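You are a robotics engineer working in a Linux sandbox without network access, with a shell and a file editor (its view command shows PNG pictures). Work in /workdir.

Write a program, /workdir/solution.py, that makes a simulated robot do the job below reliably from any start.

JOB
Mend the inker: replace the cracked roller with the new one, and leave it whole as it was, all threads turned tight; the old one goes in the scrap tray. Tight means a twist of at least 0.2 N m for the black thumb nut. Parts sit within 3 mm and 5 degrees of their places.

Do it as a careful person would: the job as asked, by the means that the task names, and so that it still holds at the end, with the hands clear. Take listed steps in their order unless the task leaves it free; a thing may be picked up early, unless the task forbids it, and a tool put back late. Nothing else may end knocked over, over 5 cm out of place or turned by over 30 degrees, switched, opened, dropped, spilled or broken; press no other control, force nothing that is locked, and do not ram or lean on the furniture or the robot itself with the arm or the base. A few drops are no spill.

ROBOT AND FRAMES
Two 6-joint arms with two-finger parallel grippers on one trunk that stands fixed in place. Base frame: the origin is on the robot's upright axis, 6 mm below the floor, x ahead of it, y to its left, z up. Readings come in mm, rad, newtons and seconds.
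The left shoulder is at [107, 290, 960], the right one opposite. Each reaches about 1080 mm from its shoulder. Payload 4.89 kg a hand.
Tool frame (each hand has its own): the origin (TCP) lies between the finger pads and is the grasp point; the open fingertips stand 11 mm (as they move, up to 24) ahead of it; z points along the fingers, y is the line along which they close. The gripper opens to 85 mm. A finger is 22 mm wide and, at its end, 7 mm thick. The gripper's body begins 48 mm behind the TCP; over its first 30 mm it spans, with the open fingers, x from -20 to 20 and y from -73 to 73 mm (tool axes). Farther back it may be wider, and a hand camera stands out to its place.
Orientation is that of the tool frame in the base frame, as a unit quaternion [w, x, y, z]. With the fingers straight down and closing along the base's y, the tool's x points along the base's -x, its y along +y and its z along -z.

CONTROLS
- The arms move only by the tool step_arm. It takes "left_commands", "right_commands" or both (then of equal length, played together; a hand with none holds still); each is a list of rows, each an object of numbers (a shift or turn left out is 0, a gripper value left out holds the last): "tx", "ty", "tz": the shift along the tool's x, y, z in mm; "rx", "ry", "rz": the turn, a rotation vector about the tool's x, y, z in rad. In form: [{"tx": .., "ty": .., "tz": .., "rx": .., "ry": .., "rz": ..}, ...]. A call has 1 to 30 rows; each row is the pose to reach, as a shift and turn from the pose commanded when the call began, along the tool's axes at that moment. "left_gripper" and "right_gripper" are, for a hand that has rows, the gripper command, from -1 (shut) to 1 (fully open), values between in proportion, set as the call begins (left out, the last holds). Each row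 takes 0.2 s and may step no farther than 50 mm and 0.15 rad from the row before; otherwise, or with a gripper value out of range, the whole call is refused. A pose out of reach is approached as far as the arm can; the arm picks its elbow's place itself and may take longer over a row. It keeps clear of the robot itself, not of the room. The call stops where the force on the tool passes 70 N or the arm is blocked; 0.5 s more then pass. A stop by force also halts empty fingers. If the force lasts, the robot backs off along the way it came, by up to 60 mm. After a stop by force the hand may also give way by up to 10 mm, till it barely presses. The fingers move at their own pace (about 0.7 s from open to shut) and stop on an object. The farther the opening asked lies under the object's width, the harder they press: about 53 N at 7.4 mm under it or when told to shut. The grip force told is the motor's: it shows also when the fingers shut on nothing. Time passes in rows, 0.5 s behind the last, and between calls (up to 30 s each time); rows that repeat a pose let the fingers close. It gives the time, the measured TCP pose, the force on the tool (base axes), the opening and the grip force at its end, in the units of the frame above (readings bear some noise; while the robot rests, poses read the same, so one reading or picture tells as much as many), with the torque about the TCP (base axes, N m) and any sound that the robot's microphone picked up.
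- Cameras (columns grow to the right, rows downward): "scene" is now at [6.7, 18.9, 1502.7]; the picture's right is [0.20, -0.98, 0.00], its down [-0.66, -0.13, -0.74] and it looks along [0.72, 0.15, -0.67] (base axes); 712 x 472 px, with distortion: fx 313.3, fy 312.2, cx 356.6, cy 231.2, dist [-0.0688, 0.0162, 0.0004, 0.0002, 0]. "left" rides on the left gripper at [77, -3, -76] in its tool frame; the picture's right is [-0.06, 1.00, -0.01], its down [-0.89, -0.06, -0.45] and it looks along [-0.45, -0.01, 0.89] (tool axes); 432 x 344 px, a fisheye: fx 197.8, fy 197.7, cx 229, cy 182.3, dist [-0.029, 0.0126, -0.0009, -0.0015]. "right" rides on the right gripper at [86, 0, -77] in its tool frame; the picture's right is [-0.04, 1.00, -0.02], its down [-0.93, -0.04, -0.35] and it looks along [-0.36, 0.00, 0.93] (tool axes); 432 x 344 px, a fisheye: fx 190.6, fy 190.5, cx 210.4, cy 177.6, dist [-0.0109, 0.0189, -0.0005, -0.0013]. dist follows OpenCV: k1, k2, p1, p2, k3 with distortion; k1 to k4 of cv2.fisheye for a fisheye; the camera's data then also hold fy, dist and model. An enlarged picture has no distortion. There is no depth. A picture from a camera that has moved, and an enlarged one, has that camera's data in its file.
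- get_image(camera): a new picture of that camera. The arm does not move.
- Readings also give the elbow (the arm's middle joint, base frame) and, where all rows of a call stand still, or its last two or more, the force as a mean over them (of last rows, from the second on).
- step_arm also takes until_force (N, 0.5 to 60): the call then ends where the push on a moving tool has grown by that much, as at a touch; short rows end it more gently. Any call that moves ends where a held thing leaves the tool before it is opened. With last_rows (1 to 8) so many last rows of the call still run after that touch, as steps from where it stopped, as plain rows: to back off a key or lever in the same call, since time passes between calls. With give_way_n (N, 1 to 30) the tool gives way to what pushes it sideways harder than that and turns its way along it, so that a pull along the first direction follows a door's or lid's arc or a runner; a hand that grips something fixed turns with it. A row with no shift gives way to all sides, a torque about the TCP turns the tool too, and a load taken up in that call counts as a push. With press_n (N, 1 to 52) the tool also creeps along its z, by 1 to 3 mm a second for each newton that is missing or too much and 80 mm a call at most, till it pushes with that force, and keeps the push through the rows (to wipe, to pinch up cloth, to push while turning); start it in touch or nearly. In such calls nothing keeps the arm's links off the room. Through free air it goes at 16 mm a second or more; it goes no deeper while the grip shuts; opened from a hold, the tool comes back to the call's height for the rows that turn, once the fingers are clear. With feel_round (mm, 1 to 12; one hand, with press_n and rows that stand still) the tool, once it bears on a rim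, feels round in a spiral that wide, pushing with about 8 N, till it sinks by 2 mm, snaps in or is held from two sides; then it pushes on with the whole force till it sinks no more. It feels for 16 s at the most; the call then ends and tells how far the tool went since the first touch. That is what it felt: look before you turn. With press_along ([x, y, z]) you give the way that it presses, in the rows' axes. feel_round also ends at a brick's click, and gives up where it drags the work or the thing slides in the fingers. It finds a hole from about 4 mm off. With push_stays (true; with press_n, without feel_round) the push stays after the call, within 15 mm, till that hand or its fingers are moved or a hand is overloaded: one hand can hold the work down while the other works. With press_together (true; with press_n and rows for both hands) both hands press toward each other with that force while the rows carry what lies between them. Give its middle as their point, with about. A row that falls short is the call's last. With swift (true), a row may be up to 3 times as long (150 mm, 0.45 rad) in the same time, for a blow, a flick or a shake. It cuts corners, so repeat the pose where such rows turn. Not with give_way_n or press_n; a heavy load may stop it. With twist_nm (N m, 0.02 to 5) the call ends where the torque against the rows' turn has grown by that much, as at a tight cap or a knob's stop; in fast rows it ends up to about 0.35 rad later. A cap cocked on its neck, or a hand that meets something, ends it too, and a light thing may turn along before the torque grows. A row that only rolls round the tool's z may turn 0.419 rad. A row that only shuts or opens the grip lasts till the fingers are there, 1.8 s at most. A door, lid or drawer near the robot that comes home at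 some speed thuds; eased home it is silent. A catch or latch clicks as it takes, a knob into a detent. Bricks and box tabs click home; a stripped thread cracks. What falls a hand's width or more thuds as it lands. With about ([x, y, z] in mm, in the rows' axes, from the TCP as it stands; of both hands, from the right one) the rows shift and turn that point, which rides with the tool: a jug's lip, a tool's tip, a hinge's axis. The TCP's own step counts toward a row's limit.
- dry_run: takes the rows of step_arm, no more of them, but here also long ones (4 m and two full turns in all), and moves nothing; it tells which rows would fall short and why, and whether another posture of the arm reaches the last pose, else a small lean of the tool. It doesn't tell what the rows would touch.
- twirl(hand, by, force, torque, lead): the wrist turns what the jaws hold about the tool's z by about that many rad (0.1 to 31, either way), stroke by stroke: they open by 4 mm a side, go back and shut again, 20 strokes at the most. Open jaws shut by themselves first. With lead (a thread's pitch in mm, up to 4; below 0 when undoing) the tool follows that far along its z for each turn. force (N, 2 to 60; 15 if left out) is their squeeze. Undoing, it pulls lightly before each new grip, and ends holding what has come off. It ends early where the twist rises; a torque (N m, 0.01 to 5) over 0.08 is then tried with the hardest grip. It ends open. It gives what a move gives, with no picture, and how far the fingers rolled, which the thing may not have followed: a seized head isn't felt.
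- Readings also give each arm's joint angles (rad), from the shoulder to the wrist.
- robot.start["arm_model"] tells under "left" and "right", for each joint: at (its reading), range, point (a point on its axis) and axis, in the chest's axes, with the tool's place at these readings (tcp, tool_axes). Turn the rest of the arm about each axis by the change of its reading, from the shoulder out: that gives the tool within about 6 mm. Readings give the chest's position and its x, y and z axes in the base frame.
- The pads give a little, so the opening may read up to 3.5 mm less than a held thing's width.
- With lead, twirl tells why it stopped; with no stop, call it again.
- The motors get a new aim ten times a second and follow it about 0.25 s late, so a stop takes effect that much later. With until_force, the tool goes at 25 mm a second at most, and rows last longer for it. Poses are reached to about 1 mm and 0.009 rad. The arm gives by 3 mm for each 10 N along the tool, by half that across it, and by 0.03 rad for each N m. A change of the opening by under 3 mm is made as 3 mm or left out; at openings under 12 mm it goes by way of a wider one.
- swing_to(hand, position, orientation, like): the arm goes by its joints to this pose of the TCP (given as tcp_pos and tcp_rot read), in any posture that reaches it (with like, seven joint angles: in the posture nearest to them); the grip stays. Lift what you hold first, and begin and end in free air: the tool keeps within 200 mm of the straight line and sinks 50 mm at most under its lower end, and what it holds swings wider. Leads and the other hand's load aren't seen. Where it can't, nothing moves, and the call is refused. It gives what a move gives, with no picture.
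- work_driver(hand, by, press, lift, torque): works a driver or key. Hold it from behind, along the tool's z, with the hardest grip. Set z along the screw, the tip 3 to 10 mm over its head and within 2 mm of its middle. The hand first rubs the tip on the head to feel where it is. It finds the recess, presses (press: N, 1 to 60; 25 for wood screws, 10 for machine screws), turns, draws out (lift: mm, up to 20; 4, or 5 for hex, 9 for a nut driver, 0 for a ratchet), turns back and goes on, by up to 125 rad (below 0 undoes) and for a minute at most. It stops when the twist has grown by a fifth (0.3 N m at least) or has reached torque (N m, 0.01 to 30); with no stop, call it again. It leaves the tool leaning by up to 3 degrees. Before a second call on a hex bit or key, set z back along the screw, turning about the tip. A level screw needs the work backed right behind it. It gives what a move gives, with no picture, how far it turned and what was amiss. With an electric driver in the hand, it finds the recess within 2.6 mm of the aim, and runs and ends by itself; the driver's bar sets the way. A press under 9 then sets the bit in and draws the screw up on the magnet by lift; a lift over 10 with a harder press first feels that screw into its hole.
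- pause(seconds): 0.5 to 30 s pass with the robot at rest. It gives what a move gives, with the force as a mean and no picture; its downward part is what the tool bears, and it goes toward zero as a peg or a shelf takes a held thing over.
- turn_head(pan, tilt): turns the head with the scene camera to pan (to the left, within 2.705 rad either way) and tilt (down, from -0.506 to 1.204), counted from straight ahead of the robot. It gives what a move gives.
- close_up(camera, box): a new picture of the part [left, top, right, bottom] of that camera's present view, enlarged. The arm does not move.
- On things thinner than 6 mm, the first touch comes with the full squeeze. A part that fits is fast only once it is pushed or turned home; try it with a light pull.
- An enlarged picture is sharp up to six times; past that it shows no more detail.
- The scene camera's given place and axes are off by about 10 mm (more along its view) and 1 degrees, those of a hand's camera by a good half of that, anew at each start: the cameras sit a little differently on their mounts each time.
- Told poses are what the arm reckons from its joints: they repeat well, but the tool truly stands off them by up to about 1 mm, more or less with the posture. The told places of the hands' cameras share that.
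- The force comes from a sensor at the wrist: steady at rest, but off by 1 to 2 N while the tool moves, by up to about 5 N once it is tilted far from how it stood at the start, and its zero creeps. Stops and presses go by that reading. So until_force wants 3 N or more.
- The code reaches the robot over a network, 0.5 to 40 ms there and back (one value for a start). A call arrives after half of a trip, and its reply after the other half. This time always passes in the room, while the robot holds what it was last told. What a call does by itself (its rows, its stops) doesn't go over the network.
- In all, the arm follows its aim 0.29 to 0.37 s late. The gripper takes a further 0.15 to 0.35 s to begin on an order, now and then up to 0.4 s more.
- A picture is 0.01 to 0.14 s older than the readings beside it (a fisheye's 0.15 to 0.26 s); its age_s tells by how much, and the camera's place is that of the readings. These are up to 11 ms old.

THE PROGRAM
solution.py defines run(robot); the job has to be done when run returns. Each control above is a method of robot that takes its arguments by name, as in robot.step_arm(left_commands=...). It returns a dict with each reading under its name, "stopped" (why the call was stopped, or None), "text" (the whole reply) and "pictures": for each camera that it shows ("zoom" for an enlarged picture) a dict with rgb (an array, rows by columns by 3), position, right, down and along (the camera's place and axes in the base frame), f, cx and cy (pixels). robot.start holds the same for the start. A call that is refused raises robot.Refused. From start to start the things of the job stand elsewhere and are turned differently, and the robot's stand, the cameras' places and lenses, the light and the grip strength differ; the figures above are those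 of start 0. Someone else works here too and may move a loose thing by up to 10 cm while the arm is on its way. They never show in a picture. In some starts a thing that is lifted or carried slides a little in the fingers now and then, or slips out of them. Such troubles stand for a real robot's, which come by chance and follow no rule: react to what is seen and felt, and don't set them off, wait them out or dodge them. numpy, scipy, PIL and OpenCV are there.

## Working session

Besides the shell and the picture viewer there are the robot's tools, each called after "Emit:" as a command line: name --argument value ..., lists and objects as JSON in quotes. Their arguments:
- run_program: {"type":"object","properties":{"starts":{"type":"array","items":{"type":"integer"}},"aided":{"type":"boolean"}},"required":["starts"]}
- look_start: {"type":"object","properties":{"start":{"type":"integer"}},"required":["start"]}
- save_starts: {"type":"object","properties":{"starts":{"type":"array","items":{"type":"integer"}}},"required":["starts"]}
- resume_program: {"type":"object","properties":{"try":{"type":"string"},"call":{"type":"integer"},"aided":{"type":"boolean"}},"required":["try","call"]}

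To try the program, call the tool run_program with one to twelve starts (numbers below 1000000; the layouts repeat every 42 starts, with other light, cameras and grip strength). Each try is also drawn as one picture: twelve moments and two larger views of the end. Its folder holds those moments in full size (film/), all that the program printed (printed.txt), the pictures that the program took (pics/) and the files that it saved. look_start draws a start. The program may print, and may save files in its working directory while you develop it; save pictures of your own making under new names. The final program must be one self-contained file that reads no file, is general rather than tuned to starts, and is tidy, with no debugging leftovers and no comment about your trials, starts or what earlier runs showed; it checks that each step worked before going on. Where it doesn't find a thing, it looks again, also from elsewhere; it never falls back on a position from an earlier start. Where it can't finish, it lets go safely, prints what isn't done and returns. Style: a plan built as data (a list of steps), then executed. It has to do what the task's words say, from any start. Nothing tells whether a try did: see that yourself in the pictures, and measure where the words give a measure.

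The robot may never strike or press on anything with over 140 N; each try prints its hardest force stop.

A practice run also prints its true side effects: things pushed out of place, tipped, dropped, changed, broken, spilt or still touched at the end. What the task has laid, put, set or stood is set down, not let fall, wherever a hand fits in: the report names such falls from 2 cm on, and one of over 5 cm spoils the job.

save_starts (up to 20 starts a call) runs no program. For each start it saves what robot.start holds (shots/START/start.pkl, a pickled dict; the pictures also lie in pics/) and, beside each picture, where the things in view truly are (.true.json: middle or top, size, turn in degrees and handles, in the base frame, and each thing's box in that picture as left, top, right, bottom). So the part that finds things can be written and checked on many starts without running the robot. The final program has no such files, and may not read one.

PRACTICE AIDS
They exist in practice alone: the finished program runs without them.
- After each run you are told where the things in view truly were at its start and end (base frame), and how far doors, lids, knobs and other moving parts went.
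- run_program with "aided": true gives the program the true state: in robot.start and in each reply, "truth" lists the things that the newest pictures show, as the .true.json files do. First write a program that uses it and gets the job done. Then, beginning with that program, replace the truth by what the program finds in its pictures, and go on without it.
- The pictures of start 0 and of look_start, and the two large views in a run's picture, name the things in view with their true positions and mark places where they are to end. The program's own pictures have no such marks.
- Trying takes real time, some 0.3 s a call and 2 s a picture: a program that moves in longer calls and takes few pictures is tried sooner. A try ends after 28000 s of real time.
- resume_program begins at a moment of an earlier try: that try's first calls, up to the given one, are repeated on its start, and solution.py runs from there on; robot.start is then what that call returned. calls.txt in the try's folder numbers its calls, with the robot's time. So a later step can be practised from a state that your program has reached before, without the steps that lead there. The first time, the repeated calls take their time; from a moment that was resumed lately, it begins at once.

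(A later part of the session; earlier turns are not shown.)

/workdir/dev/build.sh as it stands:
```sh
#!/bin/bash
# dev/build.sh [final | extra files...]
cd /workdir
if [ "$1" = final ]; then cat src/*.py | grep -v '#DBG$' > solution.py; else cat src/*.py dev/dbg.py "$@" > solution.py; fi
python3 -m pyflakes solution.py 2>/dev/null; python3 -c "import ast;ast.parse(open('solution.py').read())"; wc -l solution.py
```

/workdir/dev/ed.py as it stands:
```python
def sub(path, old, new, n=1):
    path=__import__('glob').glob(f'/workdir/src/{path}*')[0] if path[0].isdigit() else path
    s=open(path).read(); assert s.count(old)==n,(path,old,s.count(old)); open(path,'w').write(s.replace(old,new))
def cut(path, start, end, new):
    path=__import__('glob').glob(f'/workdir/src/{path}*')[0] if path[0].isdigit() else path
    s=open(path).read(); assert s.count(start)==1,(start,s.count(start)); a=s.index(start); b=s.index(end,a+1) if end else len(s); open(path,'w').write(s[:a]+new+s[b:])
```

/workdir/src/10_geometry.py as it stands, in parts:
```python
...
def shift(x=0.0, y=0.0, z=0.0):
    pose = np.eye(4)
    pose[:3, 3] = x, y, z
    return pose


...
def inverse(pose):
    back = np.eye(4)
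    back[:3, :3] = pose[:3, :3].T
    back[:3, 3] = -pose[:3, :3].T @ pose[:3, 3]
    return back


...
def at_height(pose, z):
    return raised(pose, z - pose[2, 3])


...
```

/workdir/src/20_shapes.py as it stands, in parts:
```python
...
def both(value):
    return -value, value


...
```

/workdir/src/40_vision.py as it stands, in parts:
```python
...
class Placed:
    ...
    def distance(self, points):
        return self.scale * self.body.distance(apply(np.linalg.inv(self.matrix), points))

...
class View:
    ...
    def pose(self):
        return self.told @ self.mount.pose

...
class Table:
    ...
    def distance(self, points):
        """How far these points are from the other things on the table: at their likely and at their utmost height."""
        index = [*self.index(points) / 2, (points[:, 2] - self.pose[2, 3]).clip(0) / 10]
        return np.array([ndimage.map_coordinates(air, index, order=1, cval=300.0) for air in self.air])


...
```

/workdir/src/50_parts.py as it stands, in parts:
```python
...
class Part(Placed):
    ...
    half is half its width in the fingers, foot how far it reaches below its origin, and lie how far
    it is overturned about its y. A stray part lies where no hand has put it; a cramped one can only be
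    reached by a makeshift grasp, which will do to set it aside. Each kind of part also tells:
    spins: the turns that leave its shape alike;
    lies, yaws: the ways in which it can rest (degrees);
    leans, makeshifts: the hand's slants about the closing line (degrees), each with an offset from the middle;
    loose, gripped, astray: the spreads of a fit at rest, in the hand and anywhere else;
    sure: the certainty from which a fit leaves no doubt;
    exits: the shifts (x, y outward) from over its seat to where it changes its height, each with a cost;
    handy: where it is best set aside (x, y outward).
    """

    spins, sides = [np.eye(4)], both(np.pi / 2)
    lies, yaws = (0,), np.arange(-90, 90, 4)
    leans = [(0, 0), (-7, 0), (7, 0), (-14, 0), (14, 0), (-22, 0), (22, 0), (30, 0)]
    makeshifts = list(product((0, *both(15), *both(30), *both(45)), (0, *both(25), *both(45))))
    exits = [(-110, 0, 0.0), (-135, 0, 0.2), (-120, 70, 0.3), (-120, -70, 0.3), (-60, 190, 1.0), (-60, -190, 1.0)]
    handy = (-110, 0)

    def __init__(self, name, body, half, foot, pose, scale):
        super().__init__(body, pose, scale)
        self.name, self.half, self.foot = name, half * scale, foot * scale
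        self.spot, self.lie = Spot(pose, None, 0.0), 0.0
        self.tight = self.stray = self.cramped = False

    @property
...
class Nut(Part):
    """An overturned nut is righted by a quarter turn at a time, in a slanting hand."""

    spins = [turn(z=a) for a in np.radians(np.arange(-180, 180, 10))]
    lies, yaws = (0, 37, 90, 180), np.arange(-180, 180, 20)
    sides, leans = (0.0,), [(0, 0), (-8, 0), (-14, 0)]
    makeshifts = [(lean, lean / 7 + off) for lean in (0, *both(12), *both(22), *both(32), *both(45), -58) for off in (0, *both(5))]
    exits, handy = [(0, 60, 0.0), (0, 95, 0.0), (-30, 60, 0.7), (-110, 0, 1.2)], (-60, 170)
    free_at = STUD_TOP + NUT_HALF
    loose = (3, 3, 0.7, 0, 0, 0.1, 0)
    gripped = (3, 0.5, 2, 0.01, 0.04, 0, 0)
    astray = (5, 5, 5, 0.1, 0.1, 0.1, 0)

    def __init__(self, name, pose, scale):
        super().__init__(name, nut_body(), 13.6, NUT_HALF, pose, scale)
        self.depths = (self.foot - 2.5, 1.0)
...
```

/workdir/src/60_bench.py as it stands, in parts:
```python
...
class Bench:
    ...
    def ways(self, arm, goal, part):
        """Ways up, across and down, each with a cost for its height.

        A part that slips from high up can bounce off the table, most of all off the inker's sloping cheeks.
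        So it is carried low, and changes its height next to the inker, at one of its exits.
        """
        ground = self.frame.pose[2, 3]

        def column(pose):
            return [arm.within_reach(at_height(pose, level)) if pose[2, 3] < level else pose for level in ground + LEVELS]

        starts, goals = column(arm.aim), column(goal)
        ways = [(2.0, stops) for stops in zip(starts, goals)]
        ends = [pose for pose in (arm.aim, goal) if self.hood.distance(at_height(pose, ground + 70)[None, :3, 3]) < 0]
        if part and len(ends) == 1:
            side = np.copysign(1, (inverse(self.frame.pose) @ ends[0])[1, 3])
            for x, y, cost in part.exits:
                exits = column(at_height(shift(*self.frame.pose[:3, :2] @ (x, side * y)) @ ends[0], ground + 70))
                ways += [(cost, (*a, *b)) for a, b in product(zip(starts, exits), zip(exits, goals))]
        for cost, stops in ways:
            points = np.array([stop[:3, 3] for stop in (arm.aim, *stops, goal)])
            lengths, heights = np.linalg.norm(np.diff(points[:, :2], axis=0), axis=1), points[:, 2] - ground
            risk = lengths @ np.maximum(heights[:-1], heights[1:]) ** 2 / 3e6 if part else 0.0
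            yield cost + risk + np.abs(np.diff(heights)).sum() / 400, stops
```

```bash
cd /workdir && cat > /tmp/e.py <<'E'
import sys; sys.path.insert(0,'dev')
from ed import *
sub('50','''exits = [(-110, 0, 0.0), (-135, 0, 0.2), (-120, 70, 0.3), (-120, -70, 0.3), (-60, 190, 1.0), (-60, -190, 1.0)]
''','''exits = [(0.0, (-110, 0)), (0.2, (-135, 0)), *[(0.3, (-120, y)) for y in both(70)],
             *[(0.4, (-130, 0), (-130, y)) for y in both(220)], *[(1.0, (-60, y)) for y in both(190)]]
''')
sub('50','''exits, handy = [(0, 60, 0.0), (0, 95, 0.0), (-30, 60, 0.7), (-110, 0, 1.2)], (-60, 170)''',
'''exits, handy = [(0.0, (0, 60)), (0.0, (0, 95)), (0.2, (0, 120)), (0.7, (-30, 60)), (1.5, (-110, 0))], (-60, 170)''')
sub('50','''exits: the shifts (x, y outward) from over its seat to where it changes its height, each with a cost;''',
'''exits: ways out of the inker, each a cost and its stops as shifts (x, y outward) from over the seat;''')
cut('60','''        starts, goals = column(arm.aim), column(goal)''','''        for cost, stops in ways:
            points''','''        ways = [(2.0, stops) for stops in zip(column(arm.aim), column(goal))]
        leaves, enters = (self.hood.distance(at_height(pose, ground + 70)[None, :3, 3])[0] < 0 for pose in (arm.aim, goal))
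        if part and leaves != enters:
            order = 1 if leaves else -1
            inner, outer = (arm.aim, goal)[::order]
            axes = self.frame.pose[:3, :2] * [1, np.copysign(1, (inverse(self.frame.pose) @ inner)[1, 3])]
            for cost, *shifts in part.exits:
                vias = [column(at_height(shift(*axes @ xy) @ inner, ground + 70)) for xy in shifts]
                for high, low in product(zip(column(inner), vias[0]), zip(*vias, column(outer))):
                    ways.append((cost, (*high, *low)[::order]))
''')
sub('60',"So it is carried low, and changes its height next to the inker, at one of its exits.","So it is carried low, and changes its height next to the inker, at the first stop of an exit.")
E
python3 /tmp/e.py; dev/build.sh; time V=1 OMP_NUM_THREADS=1 python3 dev/plan2.py 76 30 2 | cut -c1-170
```

```text
2068 solution.py
76 
left nut 2.4s [[0,97,246],[0,97,255],[-110,97,255],[-110,97,70],[-120,45,46]] l2 
right nut 2.5s [[0,-97,246],[0,-97,255],[-110,-97,255],[-110,-97,70],[-120,-120,46]] r1 
bridge 0.7s [[0,0,239],[0,0,275],[-110,0,275],[-110,0,70],[-195,0,50]] r0 
cream roller 0.7s [[0,0,213],[0,0,255],[-110,0,255],[-110,0,75],[-173,-300,78]] r0 
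copper roller 1.4s [[0,1,214],[0,1,255],[-120,-69,255],[-120,-69,95],[-91,-299,95],[-91,-299,78]] r1 
cracked roller 5.1s [[-7,0,213],[-7,0,275],[-67,190,275],[-67,190,255],[54,307,255],[54,307,95]] R9: l2 
new roller 2.4s [[-9,-300,78],[-9,-300,120],[-137,-220,120],[-137,0,120],[-137,0,275],[-7,0,275],[-7,0,215]] R5: r2 
copper roller 2.1s [[-91,-299,76],[-91,-299,95],[-120,-69,95],[-120,-69,255],[0,1,255],[0,1,216]] r1 
cream roller 1.2s [[-173,-300,76],[-173,-300,95],[-110,0,95],[-110,0,255],[0,0,255],[0,0,215]] r0 
bridge 0.7s [[-195,0,62],[-110,0,70],[-110,0,275],[0,0,275],[0,0,241]] r0 
left nut 1.4s [[-120,45,58],[-110,97,70],[-110,97,255],[0,97,255],[0,97,248]] l1 
right nut 1.0s [[-120,-120,58],[-110,-97,70],[-110,-97,255],[0,-97,255],[0,-97,248]] r1
30 
left nut 1.4s [[0,93,237],[0,93,255],[0,213,255],[0,213,95],[-105,195,95],[-105,195,46]] l1 
right nut 6.4s [[0,-93,237],[0,-93,275],[-195,15,275],[-195,15,46]] R6: r6 
bridge 1.4s [[0,2,231],[0,2,255],[-120,72,255],[-120,72,70],[-120,32,51]] l1 
cream roller 9.2s [[1,0,205],[1,0,255],[-109,0,255],[-109,0,340],[-168,-300,340],[-168,-300,76]] R14: r1 
copper roller 4.8s [[1,0,204],[-40,-18,340],[-59,-190,340],[-90,-300,340],[-90,-300,75]] R13: r2 
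cracked roller 1.5s [[-6,0,205],[-6,0,275],[-136,0,275],[-136,0,95],[-136,220,95],[23,310,95],[23,310,94]] l2 
new roller 3.0s [[-8,-301,77],[-8,-301,340],[-8,-1,340],[-8,-1,208]] R12: r5 
copper roller 4.2s [[-90,-300,73],[-90,-300,340],[-59,-190,340],[-40,-18,340],[1,0,206]] R13: r1 
cream roller 4.3s [[-168,-300,74],[-168,-300,340],[-109,0,340],[-109,0,255],[1,0,255],[1,0,207]] R14: r1 
bridge 1.5s [[-120,32,63],[-120,72,70],[-120,72,255],[0,2,255],[0,2,233]] l1 
left nut 0.6s [[-105,195,58],[-105,195,95],[0,213,95],[0,213,255],[0,93,255],[0,93,239]] l1 
right nut 2.2s [[-195,15,58],[-195,15,300],[0,-93,300],[0,-93,239]] R7: r5
2 
left nut 1.6s [[0,96,243],[0,96,255],[0,191,255],[0,191,180],[-90,195,180],[-90,195,46]] l1 
right nut 2.6s [[0,-96,243],[0,-96,255],[-110,-96,255],[-110,-96,70],[-120,-120,46]] r1 
bridge 0.4s [[0,0,236],[0,0,255],[-110,0,255],[-110,0,70],[-180,15,50]] r0 
cream roller 0.7s [[-1,0,211],[-1,0,255],[-111,0,255],[-111,0,95],[-171,-302,95],[-171,-302,77]] r0 
copper roller 1.6s [[-1,1,212],[-1,1,255],[-121,-69,255],[-121,-69,95],[-90,-301,95],[-90,-301,78]] r1 
cracked roller 3.0s [[-7,0,211],[-7,0,275],[-137,0,275],[-137,0,95],[-137,220,95],[60,290,95],[60,290,95]] l2 
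new roller 2.7s [[-10,-302,77],[-10,-302,120],[-137,-220,120],[-137,0,120],[-137,0,275],[-7,0,275],[-7,0,213]] R5: r2 
copper roller 2.2s [[-90,-301,76],[-90,-301,95],[-121,-69,95],[-121,-69,255],[-1,1,255],[-1,1,214]] r1 
cream roller 1.4s [[-171,-302,75],[-171,-302,95],[-111,0,95],[-111,0,255],[-1,0,255],[-1,0,213]] r0 
bridge 0.8s [[-180,15,62],[-110,0,70],[-110,0,255],[0,0,255],[0,0,238]] r0 
left nut 1.1s [[-90,195,58],[-90,195,180],[0,191,180],[0,191,255],[0,96,255],[0,96,245]] l1 
right nut 1.6s [[-120,-120,58],[-110,-96,70],[-110,-96,255],[0,-96,255],[0,-96,245]] r1
real	0m57.251s
user	1m28.851s
sys	0m1.998s
```

Emit:
run_program --starts '[34,76,78,83,36,30,100,101,102,103,104,105]' --aided true

```text
start 34: the program ran to its end; ended at 942 s after 461 calls; force stops 0; side effects: none; picture: runs/024_start34/film.png
truly, at the start (base frame, mm): cream rider roller middle [805.0, -101.0, 888.0], turned -92.0 degrees; copper roller middle [805.0, -101.0, 853.0], turned -92.0 degrees; new roller middle [789.0, -400.0, 769.0], turned -92.0 degrees; aluminium bridge middle [805.0, -101.0, 909.0], turned -92.0 degrees; black thumb nut middle [808.0, -4.0, 928.0], turned -92.0 degrees; black thumb nut middle [802.0, -197.0, 928.0], turned -92.0 degrees; cracked roller middle [805.0, -101.0, 810.0], turned -92.0 degrees; scrap tray inside top [866.0, 205.0, 735.0], turned -97.0 degrees
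truly, at the end (base frame, mm): cream rider roller middle [806.0, -101.0, 887.0], turned -92.0 degrees; copper roller middle [804.0, -101.0, 853.0], turned -92.0 degrees; new roller middle [806.0, -102.0, 810.0], turned -92.0 degrees; aluminium bridge middle [805.0, -101.0, 909.0], turned -92.0 degrees; black thumb nut middle [808.0, -4.0, 928.0], turned 17.0 degrees; black thumb nut middle [802.0, -197.0, 928.0], turned -4.0 degrees; cracked roller middle [869.0, 205.0, 758.0], turned -98.0 degrees; scrap tray inside top [866.0, 205.0, 735.0], turned -97.0 degrees; fountain additive bottle middle [739.0, -668.0, 881.0], turned -123.0 degrees
The inker is mended.

start 76: the program ran to its end; ended at 963 s after 475 calls; force stops 0; side effects: none; picture: runs/024_start76/film.png
truly, at the start (base frame, mm): cream rider roller middle [805.0, -100.0, 888.0], turned -92.0 degrees; copper roller middle [805.0, -100.0, 853.0], turned -92.0 degrees; new roller middle [789.0, -400.0, 769.0], turned -92.0 degrees; aluminium bridge middle [805.0, -100.0, 909.0], turned -92.0 degrees; black thumb nut middle [808.0, -4.0, 928.0], turned -92.0 degrees; black thumb nut middle [802.0, -197.0, 928.0], turned -92.0 degrees; cracked roller middle [805.0, -100.0, 810.0], turned -92.0 degrees; scrap tray inside top [866.0, 205.0, 735.0], turned -97.0 degrees
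truly, at the end (base frame, mm): cream rider roller middle [804.0, -99.0, 887.0], turned -92.0 degrees; copper roller middle [806.0, -100.0, 853.0], turned -92.0 degrees; new roller middle [804.0, -99.0, 810.0], turned -92.0 degrees; aluminium bridge middle [805.0, -100.0, 909.0], turned -92.0 degrees; black thumb nut middle [808.0, -4.0, 928.0], turned 1.0 degrees; black thumb nut middle [802.0, -197.0, 928.0], turned -13.0 degrees; cracked roller middle [866.0, 205.0, 758.0], turned -98.0 degrees; scrap tray inside top [866.0, 205.0, 735.0], turned -97.0 degrees
Mishap: the right arm stopped in row 5 (right hand): the held thing left the tool; the commanded pose is now the measured one.
The inker is mended.

start 78: the program ran to its end; ended at 1602 s after 778 calls; force stops 0; side effects: none; picture: runs/024_start78/film.png
truly, at the start (base frame, mm): cream rider roller middle [829.0, -83.0, 881.0], turned -103.0 degrees; copper roller middle [829.0, -83.0, 849.0], turned -103.0 degrees; new roller middle [754.0, -373.0, 773.0], turned -103.0 degrees; aluminium bridge middle [829.0, -83.0, 899.0], turned -103.0 degrees; black thumb nut middle [848.0, 3.0, 916.0], turned -103.0 degrees; black thumb nut middle [810.0, -168.0, 916.0], turned -103.0 degrees; cracked roller middle [829.0, -83.0, 811.0], turned -103.0 degrees; scrap tray inside top [927.0, 189.0, 742.0], turned -97.0 degrees; spray bottle middle [562.0, -533.0, 873.0], turned -105.0 degrees; tall can with yellow ink middle [692.0, 32.0, 814.0], turned -77.0 degrees
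truly, at the end (base frame, mm): cream rider roller middle [829.0, -83.0, 880.0], turned -102.0 degrees; copper roller middle [828.0, -82.0, 849.0], turned -103.0 degrees; new roller middle [830.0, -82.0, 810.0], turned -103.0 degrees; aluminium bridge middle [829.0, -83.0, 899.0], turned -103.0 degrees; black thumb nut middle [848.0, 3.0, 916.0], turned -141.0 degrees; black thumb nut middle [810.0, -168.0, 916.0], turned 113.0 degrees; cracked roller middle [930.0, 192.0, 764.0], turned -99.0 degrees; scrap tray inside top [927.0, 189.0, 742.0], turned -97.0 degrees; spray bottle middle [562.0, -533.0, 873.0], turned -105.0 degrees
The inker is mended.

start 83: the program ran to its end; ended at 1074 s after 494 calls; force stops 0; side effects: none; picture: runs/024_start83/film.png
truly, at the start (base frame, mm): cream rider roller middle [819.0, 0.0, 887.0], turned -94.0 degrees; copper roller middle [819.0, 0.0, 857.0], turned -94.0 degrees; new roller middle [789.0, -298.0, 782.0], turned -94.0 degrees; aluminium bridge middle [819.0, 0.0, 905.0], turned -94.0 degrees; black thumb nut middle [824.0, 85.0, 922.0], turned -94.0 degrees; black thumb nut middle [813.0, -85.0, 922.0], turned -94.0 degrees; cracked roller middle [819.0, 0.0, 819.0], turned -94.0 degrees; scrap tray inside top [860.0, 318.0, 752.0], turned -99.0 degrees
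truly, at the end (base frame, mm): cream rider roller middle [819.0, 1.0, 887.0], turned -94.0 degrees; copper roller middle [818.0, 1.0, 857.0], turned -94.0 degrees; new roller middle [819.0, 0.0, 819.0], turned -94.0 degrees; aluminium bridge middle [819.0, 1.0, 905.0], turned -94.0 degrees; black thumb nut middle [824.0, 85.0, 922.0], turned 94.0 degrees; black thumb nut middle [813.0, -85.0, 922.0], turned -173.0 degrees; cracked roller middle [860.0, 317.0, 773.0], turned -98.0 degrees; scrap tray inside top [860.0, 318.0, 752.0], turned -99.0 degrees
Mishap: the right arm stopped in row 11 (right hand): the held thing left the tool; the commanded pose is now the measured one.
Mishap: the right arm stopped in row 6 (right hand): the held thing left the tool; the commanded pose is now the measured one.
Mishap: the right arm stopped in row 14 (right hand): the held thing left the tool; the commanded pose is now the measured one.
Mishap: the fingers met something on their way to the bridge.
The inker is mended.

start 36: the program ran to its end; ended at 1462 s after 712 calls; force stops 0; side effects: none; picture: runs/024_start36/film.png
truly, at the start (base frame, mm): cream rider roller middle [829.0, -83.0, 881.0], turned -103.0 degrees; copper roller middle [829.0, -83.0, 849.0], turned -103.0 degrees; new roller middle [754.0, -373.0, 773.0], turned -103.0 degrees; aluminium bridge middle [829.0, -83.0, 899.0], turned -103.0 degrees; black thumb nut middle [848.0, 3.0, 916.0], turned -103.0 degrees; black thumb nut middle [810.0, -168.0, 916.0], turned -103.0 degrees; cracked roller middle [829.0, -83.0, 811.0], turned -103.0 degrees; scrap tray inside top [927.0, 189.0, 742.0], turned -97.0 degrees; spray bottle middle [562.0, -533.0, 873.0],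 turned -105.0 degrees; tall can with yellow ink middle [692.0, 32.0, 814.0], turned -77.0 degrees
truly, at the end (base frame, mm): cream rider roller middle [829.0, -83.0, 880.0], turned -103.0 degrees; copper roller middle [830.0, -82.0, 849.0], turned -103.0 degrees; new roller middle [829.0, -82.0, 810.0], turned -103.0 degrees; aluminium bridge middle [829.0, -81.0, 899.0], turned -103.0 degrees; black thumb nut middle [848.0, 3.0, 916.0], turned -95.0 degrees; black thumb nut middle [810.0, -168.0, 916.0], turned 85.0 degrees; cracked roller middle [930.0, 192.0, 764.0], turned -97.0 degrees; scrap tray inside top [927.0, 189.0, 742.0], turned -97.0 degrees; spray bottle middle [562.0, -533.0, 873.0], turned -105.0 degrees
The inker is mended.

start 30: the program ran to its end; ended at 975 s after 476 calls; force stops 0; side effects: none; picture: runs/024_start30/film.png
truly, at the start (base frame, mm): cream rider roller middle [802.0, -47.0, 898.0], turned -86.0 degrees; copper roller middle [802.0, -47.0, 865.0], turned -86.0 degrees; new roller middle [812.0, -347.0, 784.0], turned -86.0 degrees; aluminium bridge middle [802.0, -47.0, 918.0], turned -86.0 degrees; black thumb nut middle [796.0, 45.0, 936.0], turned -86.0 degrees; black thumb nut middle [808.0, -139.0, 936.0], turned -86.0 degrees; cracked roller middle [802.0, -47.0, 824.0], turned -86.0 degrees; scrap tray inside top [803.0, 262.0, 752.0], turned -80.0 degrees
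truly, at the end (base frame, mm): cream rider roller middle [801.0, -46.0, 898.0], turned -86.0 degrees; copper roller middle [803.0, -47.0, 865.0], turned -86.0 degrees; new roller middle [801.0, -47.0, 824.0], turned -86.0 degrees; aluminium bridge middle [802.0, -47.0, 918.0], turned -87.0 degrees; black thumb nut middle [796.0, 45.0, 936.0], turned 79.0 degrees; black thumb nut middle [808.0, -139.0, 936.0], turned 51.0 degrees; cracked roller middle [805.0, 262.0, 774.0], turned -81.0 degrees; scrap tray inside top [803.0, 262.0, 752.0], turned -80.0 degrees
The inker is mended.

start 100: the program ran to its end; ended at 958 s after 465 calls; force stops 0; side effects: none; picture: runs/024_start100/film.png
truly, at the start (base frame, mm): cream rider roller middle [786.0, 34.0, 870.0], turned -88.0 degrees; copper roller middle [786.0, 34.0, 840.0], turned -88.0 degrees; new roller middle [782.0, -267.0, 766.0], turned -88.0 degrees; aluminium bridge middle [786.0, 34.0, 888.0], turned -88.0 degrees; black thumb nut middle [783.0, 119.0, 905.0], turned -88.0 degrees; black thumb nut middle [789.0, -51.0, 905.0], turned -88.0 degrees; cracked roller middle [786.0, 34.0, 802.0], turned -88.0 degrees; scrap tray inside top [820.0, 354.0, 736.0], turned -76.0 degrees
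truly, at the end (base frame, mm): cream rider roller middle [785.0, 33.0, 870.0], turned -88.0 degrees; copper roller middle [786.0, 34.0, 840.0], turned -88.0 degrees; new roller middle [786.0, 34.0, 802.0], turned -88.0 degrees; aluminium bridge middle [786.0, 34.0, 888.0], turned -88.0 degrees; black thumb nut middle [783.0, 119.0, 905.0], turned 30.0 degrees; black thumb nut middle [789.0, -51.0, 905.0], turned -151.0 degrees; cracked roller middle [824.0, 353.0, 757.0], turned -76.0 degrees; scrap tray inside top [820.0, 354.0, 736.0], turned -76.0 degrees; fountain additive bottle middle [722.0, -503.0, 882.0], turned -34.0 degrees
Mishap: the new roller does not go down.
Mishap: the fingers missed the left nut.
The inker is mended.

start 101: the program ran to its end; ended at 981 s after 462 calls; force stops 0; side effects: none; picture: runs/024_start101/film.png
truly, at the start (base frame, mm): cream rider roller middle [769.0, -11.0, 882.0], turned -91.0 degrees; copper roller middle [769.0, -11.0, 851.0], turned -91.0 degrees; new roller middle [749.0, -311.0, 773.0], turned -91.0 degrees; aluminium bridge middle [769.0, -11.0, 901.0], turned -91.0 degrees; black thumb nut middle [770.0, 78.0, 919.0], turned -91.0 degrees; black thumb nut middle [767.0, -100.0, 919.0], turned -91.0 degrees; cracked roller middle [769.0, -11.0, 811.0], turned -91.0 degrees; scrap tray inside top [786.0, 296.0, 741.0], turned -97.0 degrees
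truly, at the end (base frame, mm): cream rider roller middle [768.0, -10.0, 882.0], turned -91.0 degrees; copper roller middle [768.0, -10.0, 850.0], turned -91.0 degrees; new roller middle [768.0, -11.0, 811.0], turned -91.0 degrees; aluminium bridge middle [769.0, -11.0, 901.0], turned -91.0 degrees; black thumb nut middle [770.0, 78.0, 919.0], turned -163.0 degrees; black thumb nut middle [767.0, -100.0, 919.0], turned -174.0 degrees; cracked roller middle [784.0, 296.0, 763.0], turned -97.0 degrees; scrap tray inside top [786.0, 296.0, 741.0], turned -97.0 degrees
Mishap: the copper roller does not go down.
The inker is mended.

start 102: the program ran to its end; ended at 1515 s after 756 calls; force stops 0; side effects: none; picture: runs/024_start102/film.png
truly, at the start (base frame, mm): cream rider roller middle [805.0, -106.0, 876.0], turned -97.0 degrees; copper roller middle [805.0, -106.0, 846.0], turned -97.0 degrees; new roller middle [756.0, -402.0, 771.0], turned -97.0 degrees; aluminium bridge middle [805.0, -106.0, 894.0], turned -97.0 degrees; black thumb nut middle [816.0, -21.0, 911.0], turned -97.0 degrees; black thumb nut middle [794.0, -190.0, 911.0], turned -97.0 degrees; cracked roller middle [805.0, -106.0, 808.0], turned -97.0 degrees; scrap tray inside top [864.0, 191.0, 741.0], turned -79.0 degrees; vacuum flask middle [668.0, -215.0, 870.0], turned 31.0 degrees; spray bottle middle [671.0, -614.0, 872.0], turned -80.0 degrees
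truly, at the end (base frame, mm): cream rider roller middle [804.0, -105.0, 876.0], turned -97.0 degrees; copper roller middle [805.0, -106.0, 846.0], turned -97.0 degrees; new roller middle [804.0, -106.0, 808.0], turned -97.0 degrees; aluminium bridge middle [805.0, -105.0, 894.0], turned -97.0 degrees; black thumb nut middle [816.0, -21.0, 911.0], turned -107.0 degrees; black thumb nut middle [794.0, -190.0, 911.0], turned -117.0 degrees; cracked roller middle [868.0, 195.0, 762.0], turned -80.0 degrees; scrap tray inside top [864.0, 190.0, 741.0], turned -79.0 degrees; spray bottle middle [671.0, -614.0, 872.0], turned -80.0 degrees
Mishap: the left nut does not go down.
The inker is mended.

start 103: the program ran to its end; ended at 881 s after 443 calls; force stops 0; side effects: none; picture: runs/024_start103/film.png
truly, at the start (base frame, mm): cream rider roller middle [804.0, -156.0, 891.0], turned -99.0 degrees; copper roller middle [804.0, -156.0, 857.0], turned -99.0 degrees; new roller middle [747.0, -451.0, 776.0], turned -99.0 degrees; aluminium bridge middle [804.0, -156.0, 910.0], turned -99.0 degrees; black thumb nut middle [819.0, -64.0, 929.0], turned -99.0 degrees; black thumb nut middle [789.0, -248.0, 929.0], turned -99.0 degrees; cracked roller middle [804.0, -156.0, 816.0], turned -99.0 degrees; scrap tray inside top [891.0, 109.0, 744.0], turned -88.0 degrees
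truly, at the end (base frame, mm): cream rider roller middle [804.0, -156.0, 890.0], turned -99.0 degrees; copper roller middle [803.0, -155.0, 857.0], turned -99.0 degrees; new roller middle [803.0, -156.0, 816.0], turned -99.0 degrees; aluminium bridge middle [804.0, -156.0, 910.0], turned -99.0 degrees; black thumb nut middle [819.0, -64.0, 929.0], turned 38.0 degrees; black thumb nut middle [789.0, -248.0, 929.0], turned 17.0 degrees; cracked roller middle [894.0, 107.0, 766.0], turned -88.0 degrees; scrap tray inside top [891.0, 108.0, 744.0], turned -88.0 degrees
The inker is mended.

start 104: the program ran to its end; ended at 1168 s after 577 calls; force stops 0; side effects: none; picture: runs/024_start104/film.png
truly, at the start (base frame, mm): cream rider roller middle [793.0, 50.0, 893.0], turned -91.0 degrees; copper roller middle [793.0, 50.0, 862.0], turned -91.0 degrees; new roller middle [779.0, -250.0, 785.0], turned -91.0 degrees; aluminium bridge middle [793.0, 50.0, 912.0], turned -91.0 degrees; black thumb nut middle [794.0, 139.0, 930.0], turned -91.0 degrees; black thumb nut middle [791.0, -39.0, 930.0], turned -91.0 degrees; cracked roller middle [793.0, 50.0, 823.0], turned -91.0 degrees; scrap tray inside top [842.0, 358.0, 753.0], turned -108.0 degrees; leather ink dabber middle [621.0, 202.0, 799.0], turned 124.0 degrees
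truly, at the end (base frame, mm): cream rider roller middle [793.0, 49.0, 893.0], turned -91.0 degrees; copper roller middle [793.0, 50.0, 862.0], turned -91.0 degrees; new roller middle [792.0, 50.0, 822.0], turned -91.0 degrees; aluminium bridge middle [792.0, 50.0, 912.0], turned -91.0 degrees; black thumb nut middle [794.0, 139.0, 930.0], turned -20.0 degrees; black thumb nut middle [791.0, -39.0, 930.0], turned 81.0 degrees; cracked roller middle [844.0, 359.0, 775.0], turned -107.0 degrees; scrap tray inside top [842.0, 358.0, 753.0], turned -108.0 degrees
Mishap: the right arm stopped in row 10 (right hand): the held thing left the tool; the commanded pose is now the measured one.
Mishap: the right nut is not where it was.
Mishap: the right arm stopped in row 12 (right hand): the held thing left the tool; the commanded pose is now the measured one.
The inker is mended.

start 105: the program ran to its end; ended at 1019 s after 492 calls; force stops 0; side effects: none; picture: runs/024_start105/film.png
truly, at the start (base frame, mm): cream rider roller middle [809.0, -4.0, 897.0], turned -87.0 degrees; copper roller middle [809.0, -4.0, 864.0], turned -87.0 degrees; new roller middle [812.0, -304.0, 784.0], turned -87.0 degrees; aluminium bridge middle [809.0, -4.0, 917.0], turned -87.0 degrees; black thumb nut middle [804.0, 88.0, 935.0], turned -87.0 degrees; black thumb nut middle [814.0, -96.0, 935.0], turned -87.0 degrees; cracked roller middle [809.0, -4.0, 823.0], turned -87.0 degrees; scrap tray inside top [824.0, 294.0, 751.0], turned -95.0 degrees
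truly, at the end (base frame, mm): cream rider roller middle [809.0, -3.0, 897.0], turned -87.0 degrees; copper roller middle [810.0, -4.0, 864.0], turned -87.0 degrees; new roller middle [809.0, -4.0, 823.0], turned -87.0 degrees; aluminium bridge middle [809.0, -4.0, 917.0], turned -87.0 degrees; black thumb nut middle [804.0, 88.0, 935.0], turned -64.0 degrees; black thumb nut middle [814.0, -96.0, 935.0], turned -139.0 degrees; cracked roller middle [825.0, 294.0, 774.0], turned -94.0 degrees; scrap tray inside top [824.0, 294.0, 751.0], turned -95.0 degrees
Mishap: the right arm stopped in row 7 (right hand): the held thing left the tool; the commanded pose is now the measured one.
The inker is mended.
```

```bash
cd /workdir && cp -r src src_bak24; cat dev/ev.sh; for s in 100 101 102; do echo "== $s"; W=190 dev/ev.sh 024_start$s "MISHAP" 14 1; done
```

```text
#!/bin/bash
# ev.sh run pattern before after [nth] : events without calls
grep -v '^  view\|^  route\|^  line up' runs/$1/log.txt | grep -v "${SKIP:-^    #.* $}" | grep -m${5:-1} -B$3 -A$4 "$2" | tail -n $(($3+$4+1)) | sed -e 's/  */ /g' -e 's/array//g' | cut -c1-${W:-190}
== 100
 confirm cracked roller 0.89 [-0.43 0.54 -0.21 0.02 -0. 0.05] [785.84 34.11 801.24] truth [785.0, 34.0, 802.0] yaw 2.0 tilt 5
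 in hand cracked roller 0.73 [ 0.2 -0.58 -0.97 -2.2 0.01 0.43] [825.51 352.72 812.52] truth [825.0, 352.0, 813.0] yaw 15.0 tilt 32
 tray red 1.0 12162 [822.27 353.71 730.41] truth [820.0, 354.0, 736.0] yaw 14.0 tilt None
 lowered True [3.35 0.34 0.64]
 confirm cracked roller 0.66 [ 1.3 -0.08 0.61 -0.23 0. -0.39] [823.55 353.96 755.78] truth [824.0, 353.0, 757.0] yaw 14.0 tilt 28
STEP 6 new roller inker calls 223 wall 424 cpu 25
 choice 4.58 ('right', ([ 0. , 3.32, 13.31, -0.19, 0.19, 1.56]), ([ 0., 28., 0.]))
 confirm new roller 0.81 [ 1.51 -0.99 0.75 0.08 -0. 0.7 ] [ 782.3 -267.88 765.52] truth [782.0, -267.0, 766.0] yaw 2.0 tilt 11
 in hand new roller 0.76 [-0.39 -0.41 -1.16 0.14 -0. 0.06] [787.86 34.3 916.19] truth [788.0, 35.0, 917.0] yaw 2.0 tilt 80
 holder 0.7 [-0.15 -0.14 0.33 0. 0. 0. ]
 lowered True [-1.03 -0.89 90.09]
 lowered True [-0.83 -1.39 83.99]
 lowered True [-0.33 -1.09 77.69]
 lowered True [ 0.27 -0.49 20.69]
MISHAP 245 the new roller does not go down
 in hand new roller 0.77 [ 0.08 0.08 0. 0.47 0. -0.02] [786.34 33.39 915.81] truth [786.0, 34.0, 916.0] yaw 2.0 tilt 80
== 101
 in hand new roller 0.7 [ 0.02 0.12 -0.36 0.08 -0. 0.06] [768.23 -8.87 930.19] truth [768.0, -9.0, 930.0] yaw -2.0 tilt 47
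 holder 0.67 [-0.35 0.48 0.57 0. 0. 0.07]
 lowered True [ 0.55 -0.14 47.79]
 lowered True [ 0.15 -0.04 -1.11]
 confirm new roller 0.9 [-0.18 -0.3 -0.55 0.21 -0. -0.05] [767.69 -10.98 812.05] truth [768.0, -11.0, 811.0] yaw -1.0 tilt 47
STEP 7 copper roller inker calls 264 wall 517 cpu 29
 choice 0.43 ('right', ([ 0. , 1.13, 9.24, -0.1 , 0.1 , 1.57]), ([0., 0., 0.]))
 confirm copper roller 0.62 [ 0.26 -0.04 -0.17 0.16 -0. 0.02] [ 674.74 -307.32 773.23] truth [675.0, -307.0, 773.0] yaw -1.0 tilt 11
 in hand copper roller 0.7 [ 0.05 -1.3 1.17 0.53 -0. 0.17] [768.37 -10.68 930.61] truth [769.0, -10.0, 929.0] yaw -1.0 tilt 12
 holder 0.73 [-0.54 0.16 0.15 0. 0. 0.18]
 lowered True [ 0.52 -0.11 3.67]
 lowered True [0.52 0.09 2.87]
 lowered True [0.82 0.29 2.57]
 lowered True [1.02 0.39 2.57]
MISHAP 282 the copper roller does not go down
 in hand copper roller 0.68 [-0.04 0.23 -3.85 -0.19 -0. -0.05] [768.91 -7.8 925.32] truth [769.0, -7.0, 926.0] yaw -1.0 tilt 22
== 102
 confirm bridge 0.88 [ 0.03 0.12 -0.07 0.07 0. -0.02] [652.14 112.13 751.04] truth [652.0, 112.0, 747.0] yaw -7.0 tilt 0
 in hand bridge 0.89 [0.22 0.78 0.89 1.3 0.01 0.2 ] [ 804.83 -106.2 939.89] truth [805.0, -106.0, 935.0] yaw -7.0 tilt 0
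 holder 0.72 [ 0.2 -0.37 0.19 0. 0. -0.04]
 lowered True [0.14 0.31 0.59]
 confirm bridge 0.92 [-0.26 0.66 0.52 0.02 -0. -0.07] [ 804.82 -105.25 899.35] truth [805.0, -105.0, 894.0] yaw -7.0 tilt 0
STEP 10 left nut inker calls 443 wall 842 cpu 61
 choice 1.18 ('left', ([-0. , 0. , 18.87, 0. , -0. , 0. ]), ([ 0., 0., -10.]))
 confirm left nut 0.64 [ 0.07 -0.13 -0.02 0. 0. -0.26] [738.11 83.1 743.86] truth [738.0, 83.0, 744.0] yaw -53.0 tilt 0
 in hand left nut 0.73 [-0.24 -0. 0.62 -0.12 0.63 -0. ] [816.79 -18.74 948.64] truth [816.0, -19.0, 950.0] yaw -58.0 tilt 0
 holder 0.75 [ 0.41 -0. 0.21 0. 0. 0.1 ]
 lowered True [-2.14 -1.47 9.97]
 lowered True [-2.24 -1.47 9.97]
 lowered True [-2.44 -1.57 9.97]
 lowered True [-2.54 -1.57 9.97]
MISHAP 464 the left nut does not go down
 in hand left nut 0.8 [ 0.04 -0.18 -0.07 -0.01 -0.31 -0. ] [814.26 -20.9 949.47] truth [814.0, -21.0, 950.0] yaw 208.0 tilt 1
```

```bash
cd /workdir && W=170 dev/ev.sh 024_start100 "missed" 8 12; echo; W=170 dev/ev.sh 024_start83 "met something" 12 10
```

```text
 confirm bridge 0.93 [ 0.17 0.06 -0.07 -0.14 -0.02 -0. ] [608.79 25.14 744.54] truth [608.0, 25.0, 741.0] yaw 2.0 tilt 0
 in hand bridge 0.92 [ 0.13 -0.08 0.68 -0.16 0. 0.03] [786.73 33.65 932.94] truth [786.0, 34.0, 930.0] yaw 2.0 tilt 0
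 holder 0.83 [-0.3 0.59 0.33 0. 0. 0.01]
 lowered True [ 0.36 -0.08 -0.62]
 confirm bridge 0.91 [ 0.17 -0.11 -0.37 -0.02 -0.01 -0.09] [786.15 34.05 891.89] truth [786.0, 34.0, 888.0] yaw 2.0 tilt 0
STEP 10 left nut inker calls 314 wall 580 cpu 37
 choice 0.88 ('left', ([-0. , 0. , 18.91, 0. , -0. , 0. ]), ([ 0., 0., -10.]))
 confirm left nut 0.67 [ 0.31 -0.66 0.27 0. 0. 0.01] [706.19 210.12 737.88] truth [706.0, 210.0, 739.0] yaw -13.0 tilt 0
MISHAP 320 the fingers missed the left nut
 patches scene [(([610., 203.]), 1225.0), (([899., 385.]), 650.0), (([ 746., -270.]), 1300.0)] truth [614.0, 204.0, 739.0] yaw -13.0 tilt 0
 examine [610.35 202.68 734.41] 0.88 [614.13 202.41 743.92] [ 3.3 1.27 -77.53]
 weigh 0.0 0.77 124 0.2 [614.24 203.68 737.79] [-0. -0.01 1. ]
 weigh 0.0 0.75 119 0.2 [614.31 203.62 737.71] [0. 0. 1.]
 weigh 0.65 0.28 22 2.6 [614.91 205.97 738.02] [-0.09 -0.59 0.8 ]
 weigh 1.57 0.28 37 1.3 [618.37 200.14 741.65] [ 0.79 -0.61 0. ]
 weigh 3.14 0.49 95 4.4 [614.25 203.62 742.32] [ 0. -0. -1.]
 weigh 0.0 0.75 125 0.1 [614.21 203.58 737.75] [0. 0. 1.]
 weigh 0.65 0.46 57 3.2 [615.54 203.62 737.43] [-0.49 0.35 0.8 ]
 weigh 1.57 0.29 26 1.6 [611.5 205.97 744.54] [-0.82 0.57 0. ]
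 weigh 3.14 0.48 94 4.5 [614.23 203.64 742.33] [ 0. 0. -1.]
 found left nut 0.75 [614.21 203.58 737.75] [0. 0. 1.66] 0.0 0.0 truth [614.0, 204.0, 739.0] yaw -13.0 tilt 0

 weigh 0.0 0.76 196 0.4 [708.35 -1.17 760.77] [-0. -0.01 1. ]
 found cream roller 0.76 [708.35 -1.17 760.77] [ 0.51 -0.01 -3.15] 0.0 0.0 truth [708.0, -1.0, 762.0] yaw -3.0 tilt 11
 choice 0.64 ('right', ([-0. , -0. , 12.8 , 0. , -0. , 1.57]), ([0., 0., 0.]))
 choice 0.63 ('right', ([-0. , -0. , 12.8 , 0. , -0. , 1.57]), ([0., 0., 0.]))
 confirm cream roller 0.76 [-0.25 -0.35 0.41 0.19 0. -0.03] [708.08 -1.51 761.18] truth [708.0, -1.0, 762.0] yaw -3.0 tilt 11
 in hand cream roller 0.81 [-0.31 -0.05 1.19 -0.1 -0. -0.1 ] [817.99 0.02 933.3 ] truth [818.0, 1.0, 933.0] yaw -4.0 tilt 7
 holder 0.75 [-0.2 0.04 0.62 0. 0. -0.04]
 lowered True [ 0.21 -0.16 -0.13]
 confirm cream roller 0.8 [ 0.69 -0.29 0.11 0.21 -0. -0.07] [818.96 -0.14 887.03] truth [819.0, 1.0, 887.0] yaw -4.0 tilt 9
STEP 9 bridge inker calls 329 wall 631 cpu 63
 choice 0.44 ('right', ([-0. , -1.87, 15.2 , 0.1 , -0.1 , 1.57]), ([0., 0., 0.]))
 confirm bridge 0.92 [0.28 0.22 0.06 0.12 0. 0.03] [639.9 11.82 762.27] truth [640.0, 12.0, 758.0] yaw -4.0 tilt 0
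MISHAP 334 the fingers met something on their way to the bridge
 patches scene [(([658., -34.]), 7225.0), (([ 755., -299.]), 1625.0), (([937., 296.]), 475.0)] truth [665.0, -35.0, 758.0] yaw -4.0 tilt 0
 examine [657.55 -34.26 751.4 ] 0.91 [664.69 -36.58 762.48] [ 2.4 0.22 -3.58]
 weigh 0.0 0.86 231 0.3 [664.9 -35.36 761.65] [-0.02 0. 1. ]
 weigh 0.0 0.83 257 0.1 [664.79 -35.27 761.73] [-0. 0. 1.]
 weigh 1.57 0.31 83 1.8 [663.08 -35.12 758.97] [ 0.89 -0.06 0.45]
 weigh -1.57 0.29 65 3.7 [665.78 -35.51 763.38] [-0.89 0.1 0.44]
 weigh 1.57 0.29 65 2.6 [658.64 -34.99 756.23] [ 1. -0.07 0.01]
 weigh -1.57 0.34 74 3.0 [658.4 -34.83 755.75] [-1. 0.06 -0.01]
 weigh 3.14 0.39 198 9.0 [665.73 -24.65 761.18] [ 0. -0. -1.]
 weigh 0.0 0.8 256 0.1 [664.8 -35.35 761.68] [-0. -0. 1.]
```

```bash
cd /workdir && for r in runs/024*; do echo $r $(grep -h "twist" $r/log.txt | grep '^  twist' | sed -e 's/  */ /g' | awk '{print $(NF-2),$(NF-1),$NF}' | tr '\n' '|'); done
```

```text
runs/024_start100 0.26 0.33 0.38]|0.32 0.4 ]|
runs/024_start101 0.18 0.32 0.36]|0.33 0.34 0.37]|
runs/024_start102 0.32 0.34 0.39]|0.23 0.33 0.36]|
runs/024_start103 0.3 0.33 0.38]|0.12 0.21 0.36]|
runs/024_start104 0.31 0.28 0.28]|0.22 0.33 0.41]|
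runs/024_start105 2 [0. 0.4]|0.11 0.24 0.36]|
runs/024_start30 0.12 0.23 0.37]|0.27 0.16 0.49]|
runs/024_start34 0.12 0.4 ]|0.12 0.5 ]|
runs/024_start36 2 [0. 0.47]|0.06 0.14 0.43]|
runs/024_start76 0.36 0.27 0.49]|0.36 0.24 0.38]|
runs/024_start78 0.2 0.28 0.41]|0.2 0.29 0.45]|
runs/024_start83 0.29 0.19 0.43]|0.33 0.31 0.41]|
```

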